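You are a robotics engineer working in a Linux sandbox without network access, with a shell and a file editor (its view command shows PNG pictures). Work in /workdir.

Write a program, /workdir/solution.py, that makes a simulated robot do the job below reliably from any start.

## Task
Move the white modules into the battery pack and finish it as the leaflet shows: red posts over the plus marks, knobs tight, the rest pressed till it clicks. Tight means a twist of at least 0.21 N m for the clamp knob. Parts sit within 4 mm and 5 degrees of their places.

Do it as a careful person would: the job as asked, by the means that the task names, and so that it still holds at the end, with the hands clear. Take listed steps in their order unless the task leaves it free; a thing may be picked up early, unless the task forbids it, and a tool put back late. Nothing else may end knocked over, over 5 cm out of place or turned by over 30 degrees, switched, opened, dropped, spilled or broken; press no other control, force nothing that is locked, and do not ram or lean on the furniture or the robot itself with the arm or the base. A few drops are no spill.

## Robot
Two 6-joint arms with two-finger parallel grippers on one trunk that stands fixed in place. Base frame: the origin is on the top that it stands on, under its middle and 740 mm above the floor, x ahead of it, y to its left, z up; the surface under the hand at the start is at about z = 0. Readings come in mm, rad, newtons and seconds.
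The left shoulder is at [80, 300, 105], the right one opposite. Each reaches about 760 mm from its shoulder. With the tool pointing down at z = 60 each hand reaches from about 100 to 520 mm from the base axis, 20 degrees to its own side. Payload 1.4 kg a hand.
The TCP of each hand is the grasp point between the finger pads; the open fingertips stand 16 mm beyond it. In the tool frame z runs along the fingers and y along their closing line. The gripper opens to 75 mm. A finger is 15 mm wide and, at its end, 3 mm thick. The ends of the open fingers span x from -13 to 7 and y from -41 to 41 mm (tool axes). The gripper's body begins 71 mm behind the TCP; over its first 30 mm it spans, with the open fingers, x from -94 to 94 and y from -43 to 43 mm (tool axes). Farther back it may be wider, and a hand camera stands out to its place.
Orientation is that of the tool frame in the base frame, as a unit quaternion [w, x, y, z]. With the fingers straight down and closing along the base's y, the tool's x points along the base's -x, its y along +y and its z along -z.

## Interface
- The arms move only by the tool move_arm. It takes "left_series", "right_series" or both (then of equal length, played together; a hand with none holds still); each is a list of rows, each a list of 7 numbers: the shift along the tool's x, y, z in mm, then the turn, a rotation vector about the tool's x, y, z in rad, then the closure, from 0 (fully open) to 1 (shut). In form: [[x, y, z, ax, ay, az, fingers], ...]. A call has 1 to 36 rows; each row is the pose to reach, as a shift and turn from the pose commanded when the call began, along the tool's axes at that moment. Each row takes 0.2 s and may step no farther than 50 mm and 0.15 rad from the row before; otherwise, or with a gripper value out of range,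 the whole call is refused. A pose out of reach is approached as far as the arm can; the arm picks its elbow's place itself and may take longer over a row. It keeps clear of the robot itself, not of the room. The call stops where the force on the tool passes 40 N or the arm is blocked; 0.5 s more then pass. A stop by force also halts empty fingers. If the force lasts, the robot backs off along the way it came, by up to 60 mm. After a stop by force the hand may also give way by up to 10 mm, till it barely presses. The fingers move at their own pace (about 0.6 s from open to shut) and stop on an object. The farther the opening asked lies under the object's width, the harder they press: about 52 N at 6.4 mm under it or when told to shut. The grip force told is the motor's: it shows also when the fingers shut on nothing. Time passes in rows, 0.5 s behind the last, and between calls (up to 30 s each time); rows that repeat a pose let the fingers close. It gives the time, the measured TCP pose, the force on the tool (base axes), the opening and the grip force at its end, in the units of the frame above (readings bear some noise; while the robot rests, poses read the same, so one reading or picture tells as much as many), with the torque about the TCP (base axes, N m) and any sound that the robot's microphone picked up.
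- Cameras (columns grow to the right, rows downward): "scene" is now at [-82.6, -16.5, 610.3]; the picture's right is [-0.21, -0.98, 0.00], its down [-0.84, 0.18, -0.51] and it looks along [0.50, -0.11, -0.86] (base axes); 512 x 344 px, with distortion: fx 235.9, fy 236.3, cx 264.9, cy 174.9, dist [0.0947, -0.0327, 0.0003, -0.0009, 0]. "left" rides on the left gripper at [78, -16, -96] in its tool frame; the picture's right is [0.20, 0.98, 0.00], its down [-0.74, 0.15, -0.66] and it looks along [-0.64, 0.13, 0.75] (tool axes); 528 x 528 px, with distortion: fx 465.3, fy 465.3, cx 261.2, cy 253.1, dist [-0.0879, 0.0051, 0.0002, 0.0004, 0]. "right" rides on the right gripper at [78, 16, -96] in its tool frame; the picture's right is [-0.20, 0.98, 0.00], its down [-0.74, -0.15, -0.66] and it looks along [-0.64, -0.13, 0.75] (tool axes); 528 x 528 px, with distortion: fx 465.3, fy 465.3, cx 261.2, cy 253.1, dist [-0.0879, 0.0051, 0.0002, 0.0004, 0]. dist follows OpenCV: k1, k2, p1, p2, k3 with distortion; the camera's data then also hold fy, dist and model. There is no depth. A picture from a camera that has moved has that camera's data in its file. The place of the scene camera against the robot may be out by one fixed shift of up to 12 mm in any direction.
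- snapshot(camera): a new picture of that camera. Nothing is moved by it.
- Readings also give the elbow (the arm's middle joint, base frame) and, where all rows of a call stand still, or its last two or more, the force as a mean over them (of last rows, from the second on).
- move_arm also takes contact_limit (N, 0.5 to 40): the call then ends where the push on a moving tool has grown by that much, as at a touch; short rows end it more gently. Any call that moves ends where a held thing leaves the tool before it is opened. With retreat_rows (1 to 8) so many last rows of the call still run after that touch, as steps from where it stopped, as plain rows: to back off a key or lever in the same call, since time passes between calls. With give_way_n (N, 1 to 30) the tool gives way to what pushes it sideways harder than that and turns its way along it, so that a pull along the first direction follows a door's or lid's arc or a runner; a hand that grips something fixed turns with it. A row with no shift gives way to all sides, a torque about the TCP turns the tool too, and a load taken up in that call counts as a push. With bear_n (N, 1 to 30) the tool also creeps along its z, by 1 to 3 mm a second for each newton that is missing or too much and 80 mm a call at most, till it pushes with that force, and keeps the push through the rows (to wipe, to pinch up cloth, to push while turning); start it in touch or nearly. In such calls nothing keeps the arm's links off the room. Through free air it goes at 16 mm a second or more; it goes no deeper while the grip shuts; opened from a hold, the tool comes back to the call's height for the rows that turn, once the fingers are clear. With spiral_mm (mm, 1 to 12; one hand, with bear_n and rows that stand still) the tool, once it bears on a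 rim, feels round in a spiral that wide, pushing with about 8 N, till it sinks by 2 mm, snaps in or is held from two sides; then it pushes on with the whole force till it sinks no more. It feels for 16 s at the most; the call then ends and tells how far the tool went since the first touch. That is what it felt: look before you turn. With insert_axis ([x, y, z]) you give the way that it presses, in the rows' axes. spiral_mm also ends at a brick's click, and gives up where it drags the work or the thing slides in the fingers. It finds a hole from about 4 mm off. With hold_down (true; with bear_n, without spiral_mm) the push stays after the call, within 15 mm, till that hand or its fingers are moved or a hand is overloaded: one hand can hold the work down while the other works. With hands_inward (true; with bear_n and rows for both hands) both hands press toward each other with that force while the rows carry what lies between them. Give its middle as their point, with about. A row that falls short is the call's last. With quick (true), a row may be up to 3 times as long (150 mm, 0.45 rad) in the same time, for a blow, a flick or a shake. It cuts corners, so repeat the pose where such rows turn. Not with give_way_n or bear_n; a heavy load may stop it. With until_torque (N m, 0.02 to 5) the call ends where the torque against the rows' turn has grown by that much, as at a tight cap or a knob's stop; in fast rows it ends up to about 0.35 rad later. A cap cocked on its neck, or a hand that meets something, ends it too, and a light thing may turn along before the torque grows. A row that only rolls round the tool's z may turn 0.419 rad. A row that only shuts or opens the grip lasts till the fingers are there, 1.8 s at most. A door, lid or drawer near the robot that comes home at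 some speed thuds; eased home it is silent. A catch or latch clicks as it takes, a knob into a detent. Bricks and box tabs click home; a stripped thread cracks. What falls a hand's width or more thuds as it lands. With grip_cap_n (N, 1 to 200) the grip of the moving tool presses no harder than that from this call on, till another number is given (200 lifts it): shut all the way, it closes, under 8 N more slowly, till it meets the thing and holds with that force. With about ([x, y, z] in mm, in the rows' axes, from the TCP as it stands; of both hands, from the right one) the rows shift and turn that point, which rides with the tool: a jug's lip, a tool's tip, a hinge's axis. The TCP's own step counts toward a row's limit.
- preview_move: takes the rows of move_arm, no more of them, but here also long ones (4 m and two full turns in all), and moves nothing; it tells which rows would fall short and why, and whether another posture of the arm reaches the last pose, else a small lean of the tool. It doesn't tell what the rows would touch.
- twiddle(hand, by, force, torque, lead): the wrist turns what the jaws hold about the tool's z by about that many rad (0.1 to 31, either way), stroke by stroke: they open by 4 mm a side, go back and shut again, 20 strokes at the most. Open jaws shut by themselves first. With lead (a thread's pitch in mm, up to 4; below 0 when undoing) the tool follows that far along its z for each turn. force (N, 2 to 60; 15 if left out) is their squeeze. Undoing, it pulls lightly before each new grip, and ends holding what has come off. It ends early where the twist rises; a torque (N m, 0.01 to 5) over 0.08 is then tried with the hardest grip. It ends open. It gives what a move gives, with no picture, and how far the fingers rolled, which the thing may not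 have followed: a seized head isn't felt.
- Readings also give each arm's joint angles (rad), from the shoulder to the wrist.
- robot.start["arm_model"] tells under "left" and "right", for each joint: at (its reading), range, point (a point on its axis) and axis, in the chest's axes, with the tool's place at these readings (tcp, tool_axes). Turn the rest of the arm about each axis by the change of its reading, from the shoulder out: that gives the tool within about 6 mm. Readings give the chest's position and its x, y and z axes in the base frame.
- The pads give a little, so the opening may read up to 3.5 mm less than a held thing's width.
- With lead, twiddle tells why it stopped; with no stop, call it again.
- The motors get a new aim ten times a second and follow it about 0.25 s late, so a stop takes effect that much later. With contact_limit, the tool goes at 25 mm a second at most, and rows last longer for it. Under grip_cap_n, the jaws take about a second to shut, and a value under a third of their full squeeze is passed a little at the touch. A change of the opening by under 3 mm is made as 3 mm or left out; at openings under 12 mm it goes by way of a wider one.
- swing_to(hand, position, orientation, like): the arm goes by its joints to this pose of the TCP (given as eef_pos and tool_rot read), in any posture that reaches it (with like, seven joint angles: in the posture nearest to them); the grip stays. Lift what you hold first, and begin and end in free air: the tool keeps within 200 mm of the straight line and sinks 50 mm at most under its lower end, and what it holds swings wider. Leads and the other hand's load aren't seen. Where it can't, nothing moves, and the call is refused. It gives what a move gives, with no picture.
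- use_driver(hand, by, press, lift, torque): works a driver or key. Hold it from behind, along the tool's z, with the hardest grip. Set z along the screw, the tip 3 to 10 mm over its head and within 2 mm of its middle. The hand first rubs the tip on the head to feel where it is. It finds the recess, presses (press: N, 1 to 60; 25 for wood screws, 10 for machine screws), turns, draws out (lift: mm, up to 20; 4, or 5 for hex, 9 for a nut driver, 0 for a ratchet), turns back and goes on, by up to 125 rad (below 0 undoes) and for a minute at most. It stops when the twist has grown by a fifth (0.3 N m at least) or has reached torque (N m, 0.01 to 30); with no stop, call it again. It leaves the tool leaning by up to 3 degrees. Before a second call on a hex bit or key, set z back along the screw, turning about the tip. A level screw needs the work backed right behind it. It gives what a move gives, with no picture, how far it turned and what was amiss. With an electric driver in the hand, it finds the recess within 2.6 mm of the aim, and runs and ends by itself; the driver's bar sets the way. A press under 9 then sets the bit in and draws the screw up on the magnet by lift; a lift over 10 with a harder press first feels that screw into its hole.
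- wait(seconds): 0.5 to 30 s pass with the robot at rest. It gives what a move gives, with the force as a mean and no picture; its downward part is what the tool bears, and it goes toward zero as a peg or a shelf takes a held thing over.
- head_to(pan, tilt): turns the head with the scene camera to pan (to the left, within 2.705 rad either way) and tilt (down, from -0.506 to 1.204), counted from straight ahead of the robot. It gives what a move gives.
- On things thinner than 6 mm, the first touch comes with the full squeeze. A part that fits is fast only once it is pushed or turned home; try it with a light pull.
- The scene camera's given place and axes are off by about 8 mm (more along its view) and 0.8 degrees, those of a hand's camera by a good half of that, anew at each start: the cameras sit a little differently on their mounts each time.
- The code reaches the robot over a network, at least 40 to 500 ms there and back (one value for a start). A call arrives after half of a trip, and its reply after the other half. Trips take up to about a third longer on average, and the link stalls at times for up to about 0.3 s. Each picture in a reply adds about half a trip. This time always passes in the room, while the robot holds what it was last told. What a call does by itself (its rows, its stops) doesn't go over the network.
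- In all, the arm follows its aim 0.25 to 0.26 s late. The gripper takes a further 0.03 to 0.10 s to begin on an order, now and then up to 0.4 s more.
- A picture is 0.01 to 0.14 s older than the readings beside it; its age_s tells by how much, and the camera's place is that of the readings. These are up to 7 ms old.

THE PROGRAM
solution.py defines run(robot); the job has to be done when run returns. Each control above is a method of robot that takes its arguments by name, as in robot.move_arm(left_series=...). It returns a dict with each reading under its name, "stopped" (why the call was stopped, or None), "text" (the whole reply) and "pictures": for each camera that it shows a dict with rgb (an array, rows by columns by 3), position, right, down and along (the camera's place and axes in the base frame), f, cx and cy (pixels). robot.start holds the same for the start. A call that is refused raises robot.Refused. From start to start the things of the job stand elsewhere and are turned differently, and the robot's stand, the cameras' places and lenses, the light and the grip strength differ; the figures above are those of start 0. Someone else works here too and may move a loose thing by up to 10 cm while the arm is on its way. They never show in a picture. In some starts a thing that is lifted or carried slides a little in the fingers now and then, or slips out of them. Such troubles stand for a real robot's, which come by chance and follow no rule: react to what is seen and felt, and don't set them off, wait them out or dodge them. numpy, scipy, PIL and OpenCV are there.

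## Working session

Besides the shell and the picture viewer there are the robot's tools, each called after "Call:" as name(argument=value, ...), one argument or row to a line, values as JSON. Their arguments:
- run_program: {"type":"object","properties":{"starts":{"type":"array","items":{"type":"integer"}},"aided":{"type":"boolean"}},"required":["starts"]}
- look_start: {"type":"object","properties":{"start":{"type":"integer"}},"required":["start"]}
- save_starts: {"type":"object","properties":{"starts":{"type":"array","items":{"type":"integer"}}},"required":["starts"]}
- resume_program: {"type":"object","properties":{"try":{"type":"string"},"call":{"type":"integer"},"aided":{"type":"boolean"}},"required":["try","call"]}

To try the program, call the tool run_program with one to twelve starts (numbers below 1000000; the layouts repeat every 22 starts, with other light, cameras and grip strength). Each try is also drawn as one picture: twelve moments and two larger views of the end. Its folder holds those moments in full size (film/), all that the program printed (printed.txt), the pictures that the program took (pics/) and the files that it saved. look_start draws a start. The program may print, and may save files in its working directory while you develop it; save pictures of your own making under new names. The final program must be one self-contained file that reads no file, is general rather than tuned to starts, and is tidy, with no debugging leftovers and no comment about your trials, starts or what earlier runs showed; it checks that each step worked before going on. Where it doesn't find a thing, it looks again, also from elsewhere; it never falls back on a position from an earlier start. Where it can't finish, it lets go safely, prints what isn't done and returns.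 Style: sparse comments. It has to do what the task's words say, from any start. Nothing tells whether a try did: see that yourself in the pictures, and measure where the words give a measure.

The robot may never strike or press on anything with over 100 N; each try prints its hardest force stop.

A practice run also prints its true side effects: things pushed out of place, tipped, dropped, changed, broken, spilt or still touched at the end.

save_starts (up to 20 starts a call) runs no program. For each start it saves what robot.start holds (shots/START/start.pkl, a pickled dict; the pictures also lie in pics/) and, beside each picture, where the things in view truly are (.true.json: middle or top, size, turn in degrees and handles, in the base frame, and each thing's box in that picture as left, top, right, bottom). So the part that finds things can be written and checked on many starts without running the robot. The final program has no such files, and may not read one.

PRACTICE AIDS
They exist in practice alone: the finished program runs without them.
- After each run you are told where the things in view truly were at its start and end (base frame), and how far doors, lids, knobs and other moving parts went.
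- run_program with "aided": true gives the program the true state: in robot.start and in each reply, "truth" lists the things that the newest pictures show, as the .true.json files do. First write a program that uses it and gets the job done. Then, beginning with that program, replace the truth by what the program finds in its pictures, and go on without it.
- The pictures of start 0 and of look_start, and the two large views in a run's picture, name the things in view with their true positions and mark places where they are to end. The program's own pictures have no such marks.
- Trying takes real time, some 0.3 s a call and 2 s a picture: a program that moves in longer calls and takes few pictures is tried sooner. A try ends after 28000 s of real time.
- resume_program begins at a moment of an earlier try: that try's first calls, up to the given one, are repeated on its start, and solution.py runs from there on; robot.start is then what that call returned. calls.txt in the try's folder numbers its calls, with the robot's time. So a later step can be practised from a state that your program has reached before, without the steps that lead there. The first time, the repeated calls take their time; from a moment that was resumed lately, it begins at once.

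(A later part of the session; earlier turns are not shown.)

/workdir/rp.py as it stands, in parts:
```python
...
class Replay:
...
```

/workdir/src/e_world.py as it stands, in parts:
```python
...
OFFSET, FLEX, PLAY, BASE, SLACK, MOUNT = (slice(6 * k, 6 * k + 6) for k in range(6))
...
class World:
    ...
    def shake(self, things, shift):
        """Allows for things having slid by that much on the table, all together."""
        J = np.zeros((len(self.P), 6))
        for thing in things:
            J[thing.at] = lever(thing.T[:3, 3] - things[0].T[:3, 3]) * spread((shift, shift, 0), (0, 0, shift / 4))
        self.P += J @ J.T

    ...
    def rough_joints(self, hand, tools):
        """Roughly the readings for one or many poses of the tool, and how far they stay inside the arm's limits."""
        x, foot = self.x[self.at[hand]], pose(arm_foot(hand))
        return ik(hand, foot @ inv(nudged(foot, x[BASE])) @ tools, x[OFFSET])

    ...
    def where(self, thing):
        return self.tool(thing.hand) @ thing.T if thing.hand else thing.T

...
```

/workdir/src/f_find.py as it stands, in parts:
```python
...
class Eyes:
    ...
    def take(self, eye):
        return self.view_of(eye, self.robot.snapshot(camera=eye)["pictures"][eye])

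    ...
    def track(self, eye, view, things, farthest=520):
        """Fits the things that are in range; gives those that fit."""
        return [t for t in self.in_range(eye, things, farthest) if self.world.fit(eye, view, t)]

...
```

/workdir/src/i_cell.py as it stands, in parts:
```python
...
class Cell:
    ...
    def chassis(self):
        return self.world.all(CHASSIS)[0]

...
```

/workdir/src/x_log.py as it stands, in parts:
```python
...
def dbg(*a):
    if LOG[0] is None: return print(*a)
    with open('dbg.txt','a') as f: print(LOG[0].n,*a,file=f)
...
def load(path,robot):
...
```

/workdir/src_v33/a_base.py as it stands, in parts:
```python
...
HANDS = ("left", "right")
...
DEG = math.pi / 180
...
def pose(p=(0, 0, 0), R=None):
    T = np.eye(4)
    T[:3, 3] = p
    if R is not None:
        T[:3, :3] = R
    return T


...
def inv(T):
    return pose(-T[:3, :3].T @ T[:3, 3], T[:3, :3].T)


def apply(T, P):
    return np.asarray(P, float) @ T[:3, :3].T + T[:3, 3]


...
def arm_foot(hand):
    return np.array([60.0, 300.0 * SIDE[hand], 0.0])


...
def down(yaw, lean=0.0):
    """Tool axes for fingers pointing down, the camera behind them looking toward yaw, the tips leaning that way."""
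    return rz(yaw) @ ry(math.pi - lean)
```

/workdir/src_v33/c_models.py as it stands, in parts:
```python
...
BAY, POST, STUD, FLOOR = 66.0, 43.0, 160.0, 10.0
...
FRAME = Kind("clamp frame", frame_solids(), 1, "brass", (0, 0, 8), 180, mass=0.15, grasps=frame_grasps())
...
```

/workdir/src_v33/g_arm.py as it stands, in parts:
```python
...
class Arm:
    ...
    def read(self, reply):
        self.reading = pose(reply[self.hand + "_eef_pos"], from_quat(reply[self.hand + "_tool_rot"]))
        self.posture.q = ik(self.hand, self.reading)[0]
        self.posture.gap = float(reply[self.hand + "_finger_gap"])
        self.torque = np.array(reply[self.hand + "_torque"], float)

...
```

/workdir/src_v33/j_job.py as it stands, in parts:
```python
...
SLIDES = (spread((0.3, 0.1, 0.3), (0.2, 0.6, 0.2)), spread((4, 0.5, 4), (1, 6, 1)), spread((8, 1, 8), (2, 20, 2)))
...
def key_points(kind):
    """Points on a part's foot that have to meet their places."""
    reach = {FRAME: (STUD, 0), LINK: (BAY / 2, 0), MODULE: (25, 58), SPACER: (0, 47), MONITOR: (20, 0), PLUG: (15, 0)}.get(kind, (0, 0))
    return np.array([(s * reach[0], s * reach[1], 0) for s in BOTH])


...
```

```bash
cd /workdir && export OMP_NUM_THREADS=1 OPENBLAS_NUM_THREADS=1 && sed -n '/^# The arm/,$p' src/a_base.py | head -130; cat > t65.py <<'E'
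import sys;B=sys.argv[1:];sys.argv=['x']
exec(open('rp.py').read())
for run,ck in (('035_start57',483),('035_start45',411)):
    job=load('runs/%s/ck_%d.pkl'%(run,ck),None);W=job.world
    for seat in job.steps[3]:
        for h in HANDS:
            for z in (112,108,104):
                T=pose(apply(job.chassis.T,(*seat.local[:2,3],z)),down(0.3));q,m=W.rough_joints(h,T)
                if m>-0.3: print(run,T[:3,3],h,'r %.0f'%np.linalg.norm((T[:3,3]-arm_foot(h))[:2]),'margin %.3f'%m,q/DEG,W.x[W.at[h]][OFFSET]/DEG)
E
python t65.py
```

```text
035_start57 [346.17 313.68 111.63] left r 286 margin 0.222 [  4.22  13.93  92.58  75.21   0.03 -15.38] [ 0.39 -0.25  0.34 -1.17 -0.1   2.8 ]
035_start57 [346.17 313.68 107.63] left r 286 margin 0.238 [  4.22  13.97  93.43  74.31   0.03 -15.38] [ 0.39 -0.25  0.34 -1.17 -0.1   2.8 ]
035_start57 [346.18 313.68 103.63] left r 287 margin 0.254 [  4.22  14.03  94.28  73.41   0.03 -15.38] [ 0.39 -0.25  0.34 -1.17 -0.1   2.8 ]
035_start57 [347.68  -6.31 111.99] left r 420 margin -0.020 [-41.67  42.53  49.94  89.09   0.5  -61.26] [ 0.39 -0.25  0.34 -1.17 -0.1   2.8 ]
035_start57 [347.69  -6.32 107.99] left r 420 margin -0.000 [-41.67  42.26  51.34  87.97   0.5  -61.27] [ 0.39 -0.25  0.34 -1.17 -0.1   2.8 ]
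035_start57 [347.69  -6.32 103.99] left r 420 margin 0.019 [-41.67  42.02  52.67  86.88   0.5  -61.27] [ 0.39 -0.25  0.34 -1.17 -0.1   2.8 ]
035_start57 [347.68  -6.31 111.99] right r 411 margin -0.125 [41.74 48.   40.75 95.12  0.09 23.92] [ 0.11 -0.   -0.34 -3.09 -0.65  0.74]
035_start57 [347.69  -6.32 107.99] right r 411 margin -0.102 [41.75 47.51 42.57 93.79  0.09 23.92] [ 0.11 -0.   -0.34 -3.09 -0.65  0.74]
035_start57 [347.69  -6.32 103.99] right r 411 margin -0.080 [41.75 47.09 44.26 92.52  0.09 23.92] [ 0.11 -0.   -0.34 -3.09 -0.65  0.74]
035_start45 [367.04   0.84 111.6 ] left r 429 margin -0.029 [-39.44  43.33  48.99  89.59   1.93 -54.77] [-0.02 -0.57  0.91 -1.64 -1.4  -1.88]
035_start45 [367.05   0.84 107.6 ] left r 429 margin -0.009 [-39.45  43.05  50.39  88.47   1.93 -54.77] [-0.02 -0.57  0.91 -1.64 -1.4  -1.88]
035_start45 [367.06   0.83 103.6 ] left r 429 margin 0.010 [-39.45  42.81  51.73  87.38   1.93 -54.77] [-0.02 -0.57  0.91 -1.64 -1.4  -1.88]
035_start45 [367.05   0.84 107.6 ] right r 430 margin -0.272 [ 41.13  56.8   25.25 103.51  -0.08  25.88] [-0.01 -0.33 -0.03 -5.   -0.18 -1.96]
035_start45 [367.06   0.83 103.6 ] right r 430 margin -0.233 [ 41.13  55.44  28.85 101.27  -0.08  25.88] [-0.01 -0.33 -0.03 -5.   -0.18 -1.96]
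035_start45 [ 363.42 -319.14  111.96] right r 304 margin 0.137 [ -1.38  18.32  87.27  80.09   0.12 -16.62] [-0.01 -0.33 -0.03 -5.   -0.18 -1.96]
035_start45 [ 363.43 -319.14  107.96] right r 304 margin 0.153 [ -1.38  18.35  88.14  79.19   0.12 -16.62] [-0.01 -0.33 -0.03 -5.   -0.18 -1.96]
035_start45 [ 363.44 -319.15  103.96] right r 304 margin 0.168 [ -1.38  18.39  89.    78.3    0.12 -16.62] [-0.01 -0.33 -0.03 -5.   -0.18 -1.96]
```

```bash
cd /workdir && export OMP_NUM_THREADS=1 OPENBLAS_NUM_THREADS=1 && for d in runs/03[2-5]_start*; do echo "== $d"; awk '/put clamp frame \[/{p=1} /---/{p=0} p' $d/dbg.txt | grep -v KEYS | cut -c1-120; done; grep -n -A9 "def frame_solids" src/c_models.py; grep -n "STUD" src/c_models.py
```

```text
== runs/032_start20
292 put clamp frame [ 0.  0. 68.] lean 24 [357.3  48.7  67.9]
298 helper [-1.2 -0.0 -0.3 | 0.4 -0.3 -0.0]
304 over [0.9 0.1 17.6 | 0.1 -0.1 -0.0] down [-1.3 0.5 0.2 | 0.1 -0.2 -0.1] []
306 press 8 [356.   48.9  89.3] []
== runs/032_start21
277 put clamp frame [ 0.  0. 68.] lean 16 [350.6 256.1  67.9]
283 helper [-3.8 0.1 0.7 | -0.1 0.2 0.0]
287 over [-0.5 0.7 18.8 | 0.3 -0.0 -0.1] down [0.8 1.1 -1.2 | 0.7 -0.1 -0.0] []
289 press 8 [349.6 257.8  83.7] []
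== runs/032_start44
283 put clamp frame [ 0.  0. 68.] lean 16 [ 273.2 -154.3   67.9]
289 helper [-1.0 0.0 -0.0 | -0.0 -0.1 -0.0]
294 over [-0.2 0.1 18.6 | 0.1 0.0 -0.0] down [0.1 0.9 -0.6 | 0.4 0.4 0.1] []
296 press 8 [ 271.9 -156.6   83.8] []
== runs/032_start58
== runs/033_start58
== runs/034_start46
== runs/034_start47
328 put clamp frame [ 0.  0. 68.] lean 17 [341.6  52.9  67.9]
334 helper 0.63 [-2.7 0.0 0.4 | -0.2 -0.3 0.0]
336 over [-0.4 -0.1 19.5 | 0.1 -0.1 -0.2] down [0.0 0.3 -0.1 | 0.2 -0.0 0.2] []
337 press 8 [340.4  53.7  87.3] []
== runs/034_start48
274 put clamp frame [ 0.  0. 68.] lean 32 [249.5 -51.6  67.9]
280 helper 0.67 [1.0 -0.0 -0.1 | 0.4 0.1 -0.0]
286 over [-0.8 0.3 18.0 | 0.2 0.3 -0.1] down [-0.2 1.2 -0.3 | 0.1 0.3 0.1] []
287 press 8 [247.8 -55.1  86.3] []
== runs/034_start51
355 put clamp frame [ 0.  0. 68.] lean 16 [248.7 123.6  67.9]
361 helper 0.61 [4.1 -0.0 0.1 | -0.0 -1.1 0.4]
365 over [0.5 -0.9 19.4 | -0.1 -0.2 0.0] down [0.0 -0.1 16.0 | -1.1 0.8 -0.1] []
368 helper 0.69 [-0.2 -0.1 -0.0 | 0.2 -0.7 0.3]
372 over [0.2 0.5 18.8 | 0.2 0.0 -0.0] down [-0.5 1.2 16.4 | -0.9 0.7 -0.2] []
375 helper 0.72 [-0.0 -0.1 0.0 | 0.1 -0.9 0.2]
377 over [-0.5 0.1 18.6 | 0.2 -0.4 -0.0] down [-1.2 0.4 16.3 | -1.1 1.1 -0.1] []
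380 helper 0.71 [0.2 -0.1 0.0 | 0.1 -0.7 0.2]
382 over [-1.9 0.2 18.7 | 0.1 -0.4 -0.1] down [-2.4 0.5 16.5 | -0.7 0.9 0.0] []
385 helper 0.70 [0.2 -0.1 0.0 | 0.0 -0.8 0.2]
391 over [2.4 0.6 18.1 | 0.2 -0.1 0.1] down [1.5 1.3 2.3 | 0.3 -0.2 -0.1] []
392 press 8 [246.6 124.1  83.9] []
== runs/034_start52
383 put clamp frame [ 0.  0. 68.] lean 16 [302.  -46.8  67.8]
389 helper 0.70 [-0.1 0.1 -0.1 | 0.7 0.1 0.1]
395 over [-0.6 0.5 18.9 | 0.1 0.1 0.1] down [-0.5 0.9 -0.2 | 0.4 0.7 0.2] []
396 press 8 [299.7 -48.7  87.4] []
== runs/034_start53
333 put clamp frame [ 0.  0. 68.] lean 24 [359.9  80.3  67.8]
339 helper 0.72 [-1.0 0.0 0.1 | 0.4 -0.2 -0.1]
345 over [1.5 0.2 17.7 | 0.1 -0.3 0.3] down [-3.0 0.8 0.6 | 0.2 0.5 -0.4] []
346 press 8 [358.2  81.   87.6] []
== runs/035_start45
300 put clamp frame [ 0.  0. 68.] lean 24 [ 365.7 -159.7   67.9]
306 helper 0.72 [0.3 0.0 -0.2 | 0.6 0.1 0.2]
309 over [-0.5 0.0 18.4 | 0.1 0.2 -0.0] down [-0.2 -0.0 0.0 | 0.4 0.0 -0.0] []
310 press 8 [ 364.8 -162.    84.8] []
315 stand votes 0.24
== runs/035_start57
373 put clamp frame [ 0.  0. 68.] lean 16 [347.1 153.1  67.9]
379 helper 0.66 [-2.0 0.0 0.4 | 0.2 -0.1 -0.1]
382 over [0.3 0.3 18.9 | 0.0 -0.1 0.0] down [0.3 1.1 6.2 | 0.1 -0.2 0.0] []
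383 press 8 [345.  155.9  92.3] []
388 sees True 0.54 [-1.2 -2.2 6.5 | 3.1 -1.4 0.1]
388 sits [2.2 -1.2 6.5 | 1.5 3.0 0.1]
388 NOT SEEN SEATED
390 sits [1.7 -0.6 6.8 | 1.9 3.1 0.2]
390 NOT SEEN SEATED
392 sits [0.4 -1.2 7.4 | 1.6 2.9 0.2]
392 TROUBLE the clamp frame does not sit in its place
401 put clamp frame [ 0.  0. 68.] lean 32 [346.5 153.3  67.9]
407 helper 0.68 [-2.7 0.0 0.2 | 0.5 -0.1 -0.1]
412 over [0.0 0.6 18.6 | 0.2 -0.0 -0.0] down [0.6 0.1 -0.7 | 0.5 -0.2 -0.0] []
413 press 8 [346.3 157.3  85.9] []
== runs/035_start59
335 put clamp frame [ 0.  0. 68.] lean 16 [317.1 252.4  68. ]
341 helper 0.55 [-0.0 0.0 -0.1 | -0.1 0.8 0.4]
344 over [0.7 -0.0 18.1 | 0.1 0.0 0.1] down [-0.6 0.0 13.5 | -0.6 0.0 -0.0] []
347 helper 0.61 [-4.0 -0.5 2.5 | -1.3 1.1 0.4]
350 over [0.0 0.7 18.4 | 0.2 -0.1 -0.1] down [-0.4 -0.1 8.4 | -0.3 0.5 0.2] []
352 load 0.47 [0.5 0.6 2.6 | -0.9 -1.9 0.6]
353 helper 0.71 [-0.0 -0.1 0.2 | -0.1 0.1 0.0]
356 over [0.3 -0.0 17.9 | 0.2 0.0 -0.1] down [-0.7 0.8 6.3 | -0.2 0.0 -0.2] []
357 press 8 [315.8 253.6  93.7] []
362 sees True 0.39 [-0.7 7.6 6.1 | -2.6 -1.0 -0.4]
362 sits [-7.5 -1.4 6.1 | 1.2 -2.5 -0.4]
362 NOT SEEN SEATED
364 sits [-3.3 -0.6 6.6 | 2.3 -3.3 -0.6]
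364 NOT SEEN SEATED
366 sits [-0.6 -1.2 7.2 | 2.1 -3.2 -0.7]
366 TROUBLE the clamp frame does not sit in its place
375 put clamp frame [ 0.  0. 68.] lean 16 [317.3 252.6  68. ]
381 helper 0.55 [0.6 0.1 -0.3 | -0.3 1.6 0.5]
384 over [0.4 0.2 18.9 | 0.1 0.0 0.2] down [-0.3 0.5 13.9 | -0.7 0.1 0.1] []
387 helper 0.60 [0.1 0.1 -0.2 | -0.3 1.2 0.4]
389 over [0.4 0.4 18.2 | 0.1 -0.2 0.1] down [-0.4 0.3 13.6 | -0.7 0.1 -0.0] []
392 helper 0.63 [-0.0 0.1 -0.2 | -0.3 1.2 0.3]
395 over [-0.3 -0.3 18.0 | 0.4 -0.1 -0.1] down [0.9 -0.5 13.3 | -1.4 0.0 0.0] []
398 helper 0.61 [-0.2 0.1 -0.2 | -0.3 1.1 0.3]
401 over [2.3 0.1 18.0 | 0.1 -0.1 -0.0] down [2.2 0.3 4.9 | 0.1 -0.2 -0.0] []
402 press 8 [317.1 255.8  92.8] []
407 sees True 0.55 [-0.5 2.4 6.6 | -3.3 -2.6 -0.4]
407 sits [-2.3 -0.7 6.6 | 2.9 -3.0 -0.4]
407 NOT SEEN SEATED
409 sits [-0.5 -0.3 7.2 | 1.7 -2.9 -0.3]
409 NOT SEEN SEATED
411 sits [0.7 -0.1 6.9 | 1.9 -3.2 -0.7]
411 TROUBLE the clamp frame does not sit in its place
421 put clamp frame [ 0.  0. 68.] lean 32 [317.1 252.8  67.9]
427 helper 0.58 [-4.3 -0.9 2.5 | -1.6 1.5 0.6]
430 over [0.4 0.5 18.6 | 0.2 -0.1 0.1] down [-2.3 0.4 8.3 | -0.1 0.7 0.1] []
433 helper 0.68 [-1.0 -0.0 0.0 | -0.2 0.9 0.3]
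437 over [0.3 -0.7 19.2 | -0.2 -0.0 -0.0] down [-0.2 -0.3 6.1 | -0.0 0.1 -0.0] []
438 press 8 [316.5 254.7  92.4] []
443 sees True 0.37 [0.2 9.9 6.0 | -2.7 -1.2 -0.4]
443 sits [-9.9 -0.7 6.0 | 1.4 -2.6 -0.4]
443 NOT SEEN SEATED
445 sees True 0.69 [-0.1 -7.2 -0.3 | -0.3 -0.2 -0.2]
445 sits [-2.8 -0.2 6.8 | 1.7 -3.1 -0.5]
445 NOT SEEN SEATED
447 sits [-0.6 -0.3 7.0 | 1.9 -3.3 -0.9]
447 TROUBLE the clamp frame does not sit in its place
457 put clamp frame [ 0.  0. 68.] lean 0 [317.1 252.8  67.9]
464 helper 0.57 [2.5 -0.5 1.2 | -2.5 1.0 0.2]
467 over [-0.2 0.4 18.2 | -0.2 0.2 -0.1] down [1.3 -0.8 5.6 | -0.1 -0.8 0.3] []
468 press 8 [323.  319.8  87. ] []
== runs/035_start62
302 put clamp frame [ 0.  0. 68.] lean 16 [ 303.5 -131.1   68. ]
304 load 0.51 [-7.4 0.2 7.0 | -1.6 -0.4 0.3]
307 load 0.64 [5.4 -0.0 -1.3 | 0.2 0.5 0.0]
308 helper 0.63 [3.7 -0.0 0.3 | 0.5 0.4 0.2]
312 over [-0.8 -0.0 18.4 | 0.1 0.2 -0.1] down [0.1 1.5 1.1 | 0.4 0.5 0.3] []
313 press 8 [ 301.7 -133.6   90. ] []
318 stand votes 1.41
== runs/035_start68
326 put clamp frame [ 0.  0. 68.] lean 16 [355.5 284.3  67.9]
332 helper 0.66 [-0.7 0.0 0.1 | -0.0 0.1 -0.0]
334 over [0.2 0.1 20.5 | 0.0 -0.1 0.1] down [0.1 0.5 0.3 | 0.6 0.0 0.0] []
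335 press 8 [353.9 286.9  86. ] []
== runs/035_start80
289 put clamp frame [ 0.  0. 68.] lean 16 [357.2 281.6  67.8]
295 helper 0.71 [-0.7 0.1 0.1 | 0.0 0.2 0.0]
300 over [0.0 0.6 18.5 | 0.2 -0.0 0.0] down [-0.3 1.0 -0.7 | 0.6 -0.1 -0.0] []
301 press 8 [355.4 283.8  84.9] []
86:def frame_solids():
87-    return [solid for s in BOTH for solid in (box(0, s * 21, 144, 6, 0, 8, "brass"), box(s * 160, 0, 16, 27, 0, 8, "brass"),
88-                                              dot(s * STUD, 0, 4.1, 8, "any"))]
89-
90-
91-def knob_solids():
92-    return [turned(0, 0, ((7.5, 0), (7.5, 16)), "any"), turned(0, 0, ((15.1, 16), (15.1, 30)), "sky", n=10), dot(0, 0, 3.45, 30, "any")]
93-
94-
95-def link_solids():
47:BAY, POST, STUD, FLOOR = 66.0, 43.0, 160.0, 10.0
62:                   turned(STUD, 0, ((6, FLOOR), (6, 67)), "shiny"), turned(STUD, 0, ((3, 67), (3, 83), (2, 84)), "shiny")]
88:                                              dot(s * STUD, 0, 4.1, 8, "any"))]
172:        holes = apply(inv(grasp.T), [(s * STUD, 0, 8) for s in BOTH]) - (78, 0, -96)
```

```bash
cd /workdir && export OMP_NUM_THREADS=1 OPENBLAS_NUM_THREADS=1 && python rp.py 035_start59 375 389 380 381 386 387 | cut -c1-170
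```

```text
375 put clamp frame [ 0.  0. 68.] lean 16 [317.29 252.61  67.95]
375 snapshot
376 left 7 tool [317.19 250.47 129.09] z [ 0.1  2.8 -9.6] F [0.0, 1.2, -3.1] gap 53.2 q [-11.98  -0.08 102.26  80.8  -15.74 -96.41]
377 snapshot
378 left 7 tool [317.51 250.32 107.64] z [ 0.16  2.81 -9.6 ] F [0.5, -0.7, -2.2] gap 53.2 q [-12.09  -0.2  107.29  75.69 -15.85 -96.51]
379 right 31 tool [282.62  39.98 189.14] z [-1.38  5.98 -7.89] F [-1.6, 0.2, -0.6] gap 33.6 q [ 39.19  15.95  83.29  61.05 -33.05  61.87]
380 snapshot
381 helper 0.55 [0.6 0.1 -0.3 | -0.3 1.6 0.5]
381 snapshot
382 left 6 tool [316.63 251.5  106.13] z [ 0.17  2.53 -9.67] F [0.8, -1.4, -2.0] gap 53.2 q [-10.83  -0.76 108.19  74.6  -14.24 -94.63]
383 left 6 tool [317.31 252.42 106.26] z [ 0.17  2.49 -9.68] F [0.0, -0.5, -1.7] gap 53.2 q [-10.45  -0.78 108.18  74.46 -14.01 -94.64]
384 over [0.4 0.2 18.9 | 0.1 0.0 0.2] down [-0.3 0.5 13.9 | -0.7 0.1 0.1] []
384 left 7 tool [316.94 251.68 101.11] z [ 0.29  2.47 -9.69] F [1.0, 1.0, 17.9] gap 53.2 q [-10.7   -1.43 109.97  72.62 -14.03 -94.72]
385 left 6 tool [317.36 251.71 106.94] z [ 0.13  2.51 -9.68] F [-0.8, 1.1, -3.2] gap 53.2 q [-10.64  -0.5  107.75  74.89 -14.06 -94.61]
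386 snapshot
387 helper 0.60 [0.1 0.1 -0.2 | -0.3 1.2 0.4]
387 snapshot
388 left 6 tool [317.01 252.86 105.71] z [ 0.18  2.34 -9.72] F [0.7, -0.8, -2.6] gap 53.2 q [ -9.9   -1.07 108.59  74.   -13.15 -93.95]
389 over [0.4 0.4 18.2 | 0.1 -0.2 0.1] down [-0.4 0.3 13.6 | -0.7 0.1 -0.0] []
389 left 7 tool [316.98 252.19 101.07] z [ 0.31  2.28 -9.73] F [-0.7, -1.3, 17.8] gap 53.2 q [ -9.91  -1.78 110.32  72.12 -12.93 -93.86]
```

View /workdir/v/m.png

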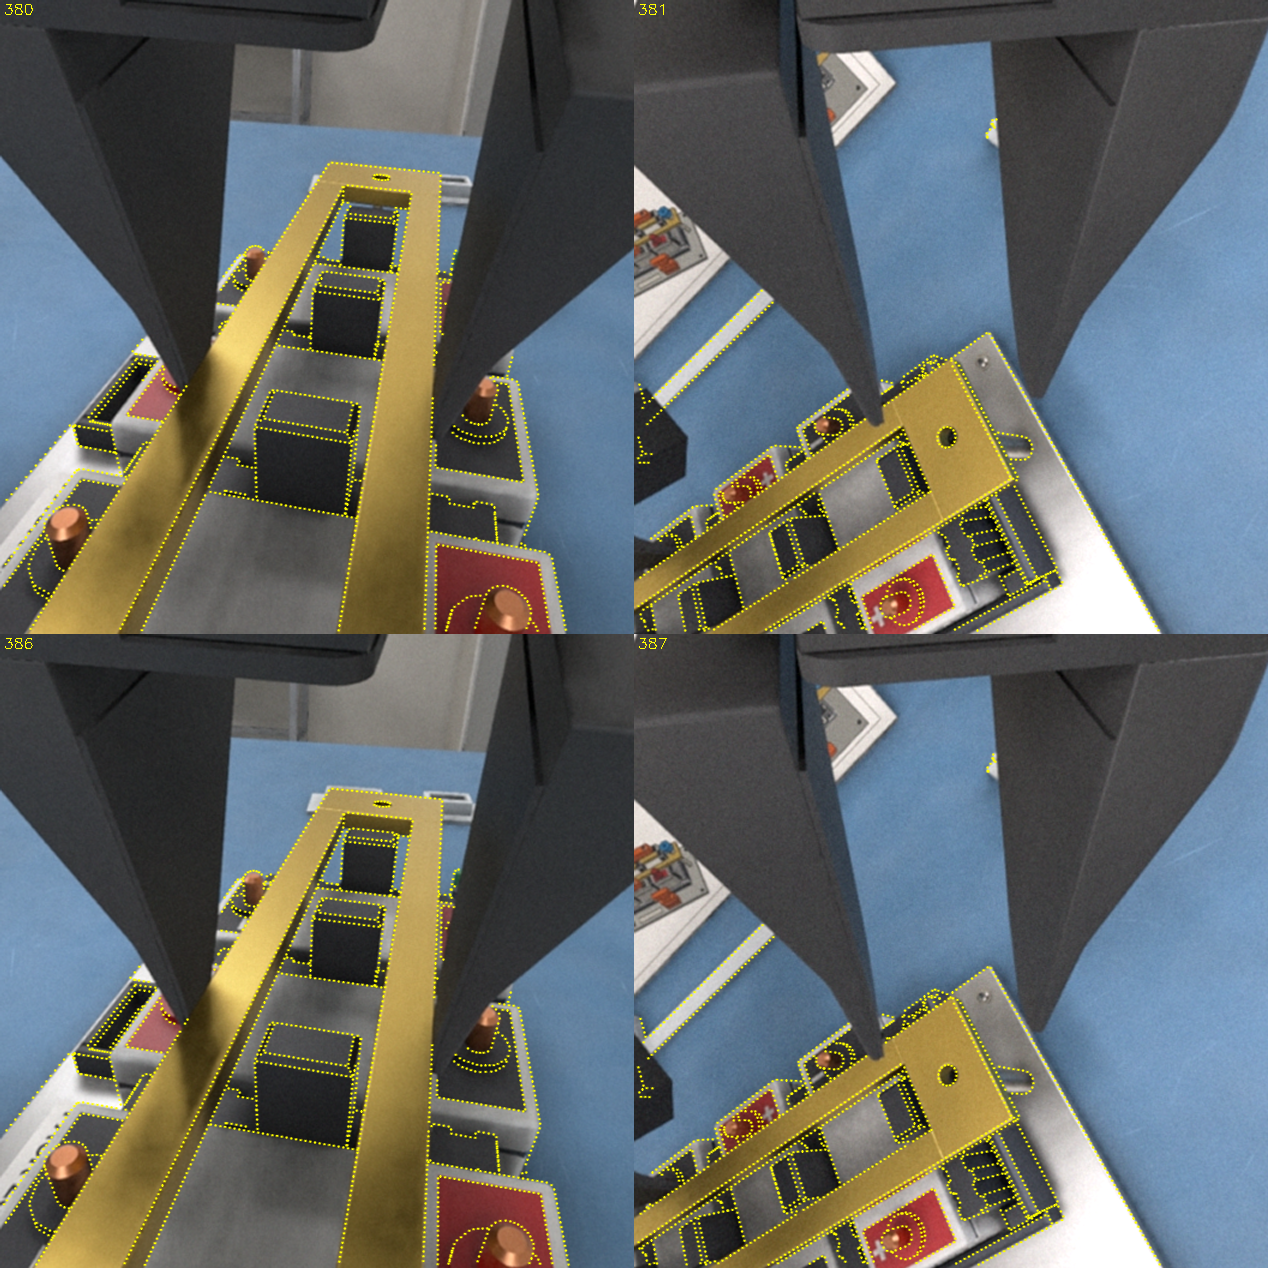

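```bash
cd /workdir && export OMP_NUM_THREADS=1 OPENBLAS_NUM_THREADS=1 && cat > t66.py <<'E'
import sys;B=sys.argv[1:];sys.argv=['x']
exec(open('rp.py').read())
import io,contextlib,re
ob=World.best_fit
def variant(mode):
    def best_fit(self,eye,view,thing,doubts,arm):
        if thing.hand and eye!=thing.hand:
            if mode=='rigid': doubts=(0*doubts[0],)+tuple(doubts[1:])
            if mode=='none': self.last_merit=0;return False
        return ob(self,eye,view,thing,doubts,arm)
    World.best_fit=best_fit
for run in B:
    L=open('runs/%s/dbg.txt'%run).read().split('\n')
    for i,l in enumerate(L):
        if 'put clamp frame [' in l:
            ck=int(l.split()[0]);ov=[]
            for m in L[i+1:]:
                if '---' in m or 'press' in m: break
                if ' over ' in m: ov.append((int(m.split()[0]),float(m.split('down [')[1].split()[2])))
            res={}
            for mode in ('asis','rigid','none'):
                variant(mode)
                # drive the estimator by the logged calls
                d='runs/'+run;R=Replay(d,ck,9999);R.hook=lambda n:None;job=load(d+'/ck_%d.pkl'%ck,R);W=job.world;t=job.held;arm=job.arms[t.hand]
                beside=[job.chassis]+[x for x in W.things if x.kind.mass and not x.loose];W.shake(beside,0.7)
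                while R.n<ov[-1][0]:
                    c=R.calls[R.n-R.base]
                    if c[0]=='snapshot':
                        eye=c[1]['camera'];v=job.eyes.take(eye)
                        if eye==t.hand: W.best_fit(eye,v,t,SLIDES,t.T[:3,3]);job.eyes.track(eye,v,beside)
                        else: job.eyes.track(eye,v,beside);W.best_fit(eye,v,t,SLIDES,t.T[:3,3])
                    else:
                        if R.n+1 in dict(ov):
                            P=apply(inv(job.chassis.T)@W.where(t),key_points(FRAME));P=P[np.argsort(P[:,0])]-[(-STUD,0,68),(STUD,0,68)]
                            res.setdefault(R.n+1,[]).append('%s %5.1f %5.1f %5.1f z%5.1f%5.1f'%(mode,P[:,0].mean(),P[0,1],P[1,1],P[0,2],P[1,2]))
                        q={h:job.arms[h].posture.q for h in HANDS};r=getattr(R,c[0])()
                        for h in HANDS:
                            a=job.arms[h];a.read(r);dq=a.posture.q-q[h];a.posture.way=np.where(np.abs(dq)>0.002,np.sign(dq),a.posture.way)
            for n,h in ov: print(run[4:],n,'OK  ' if h<3.5 else 'half' if h<9 else 'MISS',' | '.join(res[n]))
E
python t66.py 035_start59 035_start57 035_start45 035_start62 > o1.txt & python t66.py 034_start51 034_start47 034_start48 034_start52 034_start53 035_start68 035_start80 > o2.txt; wait; cat o1.txt o2.txt
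```

```text
start59 344 MISS asis  -4.2  -1.5   0.1 z 23.0 18.8 | rigid  -4.2  -1.5   0.1 z 23.0 18.8 | none  -0.1   1.1  -0.9 z 16.0 20.4
start59 350 half asis   0.1   0.7  -1.1 z 14.6 18.3 | rigid   0.2   1.2  -1.6 z 13.1 19.6 | none   4.1   1.4  -1.6 z 13.2 18.7
start59 356 half asis  -0.3   0.3  -0.3 z 17.9 18.0 | rigid  -0.3   0.5  -0.4 z 17.7 18.0 | none   4.4   0.7  -0.7 z 16.6 18.9
start59 384 MISS asis  -0.1  -0.6   0.2 z 18.4 19.5 | rigid  -0.6   0.6  -1.0 z 14.9 23.1 | none  -0.9   0.5  -1.1 z 14.7 23.7
start59 389 MISS asis  -0.1  -0.5  -0.4 z 18.6 17.8 | rigid   0.2  -0.4  -0.3 z 18.1 18.0 | none  -1.0   0.6  -1.8 z 15.3 21.8
start59 395 MISS asis   0.4   0.7  -0.1 z 18.0 18.0 | rigid   1.2   1.4  -0.8 z 15.5 20.4 | none  -0.4   1.4  -1.2 z 14.7 22.1
start59 401 half asis  -2.4  -0.1  -0.2 z 18.2 17.9 | rigid  -1.4   0.7  -1.0 z 15.7 20.3 | none  -2.9   0.7  -1.5 z 15.0 21.8
start59 430 half asis  -0.4  -0.7  -0.3 z 18.9 18.2 | rigid  -0.4  -0.7  -0.3 z 18.9 18.2 | none   3.9   1.8  -1.0 z 12.4 20.1
start59 437 half asis  -0.3   0.8   0.8 z 19.4 19.1 | rigid   0.1   1.6   0.1 z 17.1 21.4 | none   5.0   1.8   0.0 z 16.9 20.9
start59 467 half asis  -0.2   0.7   0.0 z 18.7 17.6 | rigid  -0.2   0.7   0.0 z 18.8 17.6 | none  -2.6   1.8  -0.0 z 14.6 19.3
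start57 382 half asis  -0.3  -0.4  -0.2 z 19.1 18.7 | rigid  -0.2  -0.5  -0.2 z 18.6 18.8 | none   1.7  -0.6  -0.1 z 18.9 18.2
start57 412 OK   asis  -0.1  -0.6  -0.8 z 18.6 18.3 | rigid  -0.1  -0.9  -0.6 z 18.5 18.2 | none   2.6  -1.1  -0.4 z 18.6 17.9
start45 309 OK   asis   0.5  -0.0  -0.2 z 17.9 18.8 | rigid   0.5   0.2  -0.5 z 17.8 19.1 | none   0.2   0.4  -0.7 z 17.7 19.3
start62 312 OK   asis   0.8   0.2  -0.3 z 18.0 18.9 | rigid   0.8   0.4  -0.6 z 17.8 19.0 | none  -3.0   0.8  -0.8 z 16.7 19.6
start51 365 MISS asis   0.5  -0.9  -0.7 z 18.8 20.0 | rigid   0.5  -0.9  -0.7 z 18.8 20.0 | none  -3.6   0.3  -1.9 z 21.7 17.2
start51 372 MISS asis   0.2   0.8   0.3 z 18.7 18.9 | rigid  -0.0   1.4  -0.3 z 20.4 17.2 | none  -3.2   1.6  -0.5 z 19.9 17.1
start51 377 MISS asis  -0.6   0.8  -0.6 z 19.0 18.3 | rigid  -0.7   0.9  -0.5 z 19.6 17.5 | none  -3.5   1.0  -0.6 z 19.3 17.2
start51 382 MISS asis  -2.0   0.7  -0.1 z 17.8 19.6 | rigid  -2.1   1.2  -0.5 z 19.5 17.8 | none  -5.0   1.3  -0.6 z 19.2 17.3
start51 391 OK   asis   2.3   0.2   0.8 z 18.1 18.4 | rigid   2.1   0.7   0.4 z 20.1 16.4 | none  -0.7   0.8   0.2 z 20.0 15.9
start47 336 OK   asis   0.4   0.4  -0.4 z 19.7 19.3 | rigid  -0.2  -0.1   0.2 z 20.8 18.5 | none   3.0   0.4  -0.4 z 20.1 18.1
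start48 286 OK   asis   1.0   0.2  -0.4 z 17.2 18.7 | rigid   1.0   0.2  -0.5 z 17.1 18.9 | none  -0.1   0.3  -0.4 z 16.9 19.1
start52 395 OK   asis   0.6  -0.7  -0.2 z 18.4 19.0 | rigid   0.7  -0.5  -0.5 z 18.3 19.1 | none   0.7  -0.4  -0.6 z 18.2 19.4
start53 345 OK   asis  -1.1  -0.6   0.4 z 18.6 17.3 | rigid  -1.1  -0.8   0.5 z 18.7 17.1 | none  -0.2  -0.9   0.6 z 19.0 16.8
start68 334 OK   asis  -0.2  -0.2   0.1 z 20.7 20.3 | rigid  -0.1  -0.2   0.0 z 20.4 20.5 | none   0.5  -0.3   0.1 z 20.4 20.4
start80 300 OK   asis  -0.2  -0.7  -0.5 z 18.5 18.6 | rigid   0.0  -0.6  -0.6 z 18.0 19.0 | none   0.6  -0.7  -0.6 z 18.0 18.9
```

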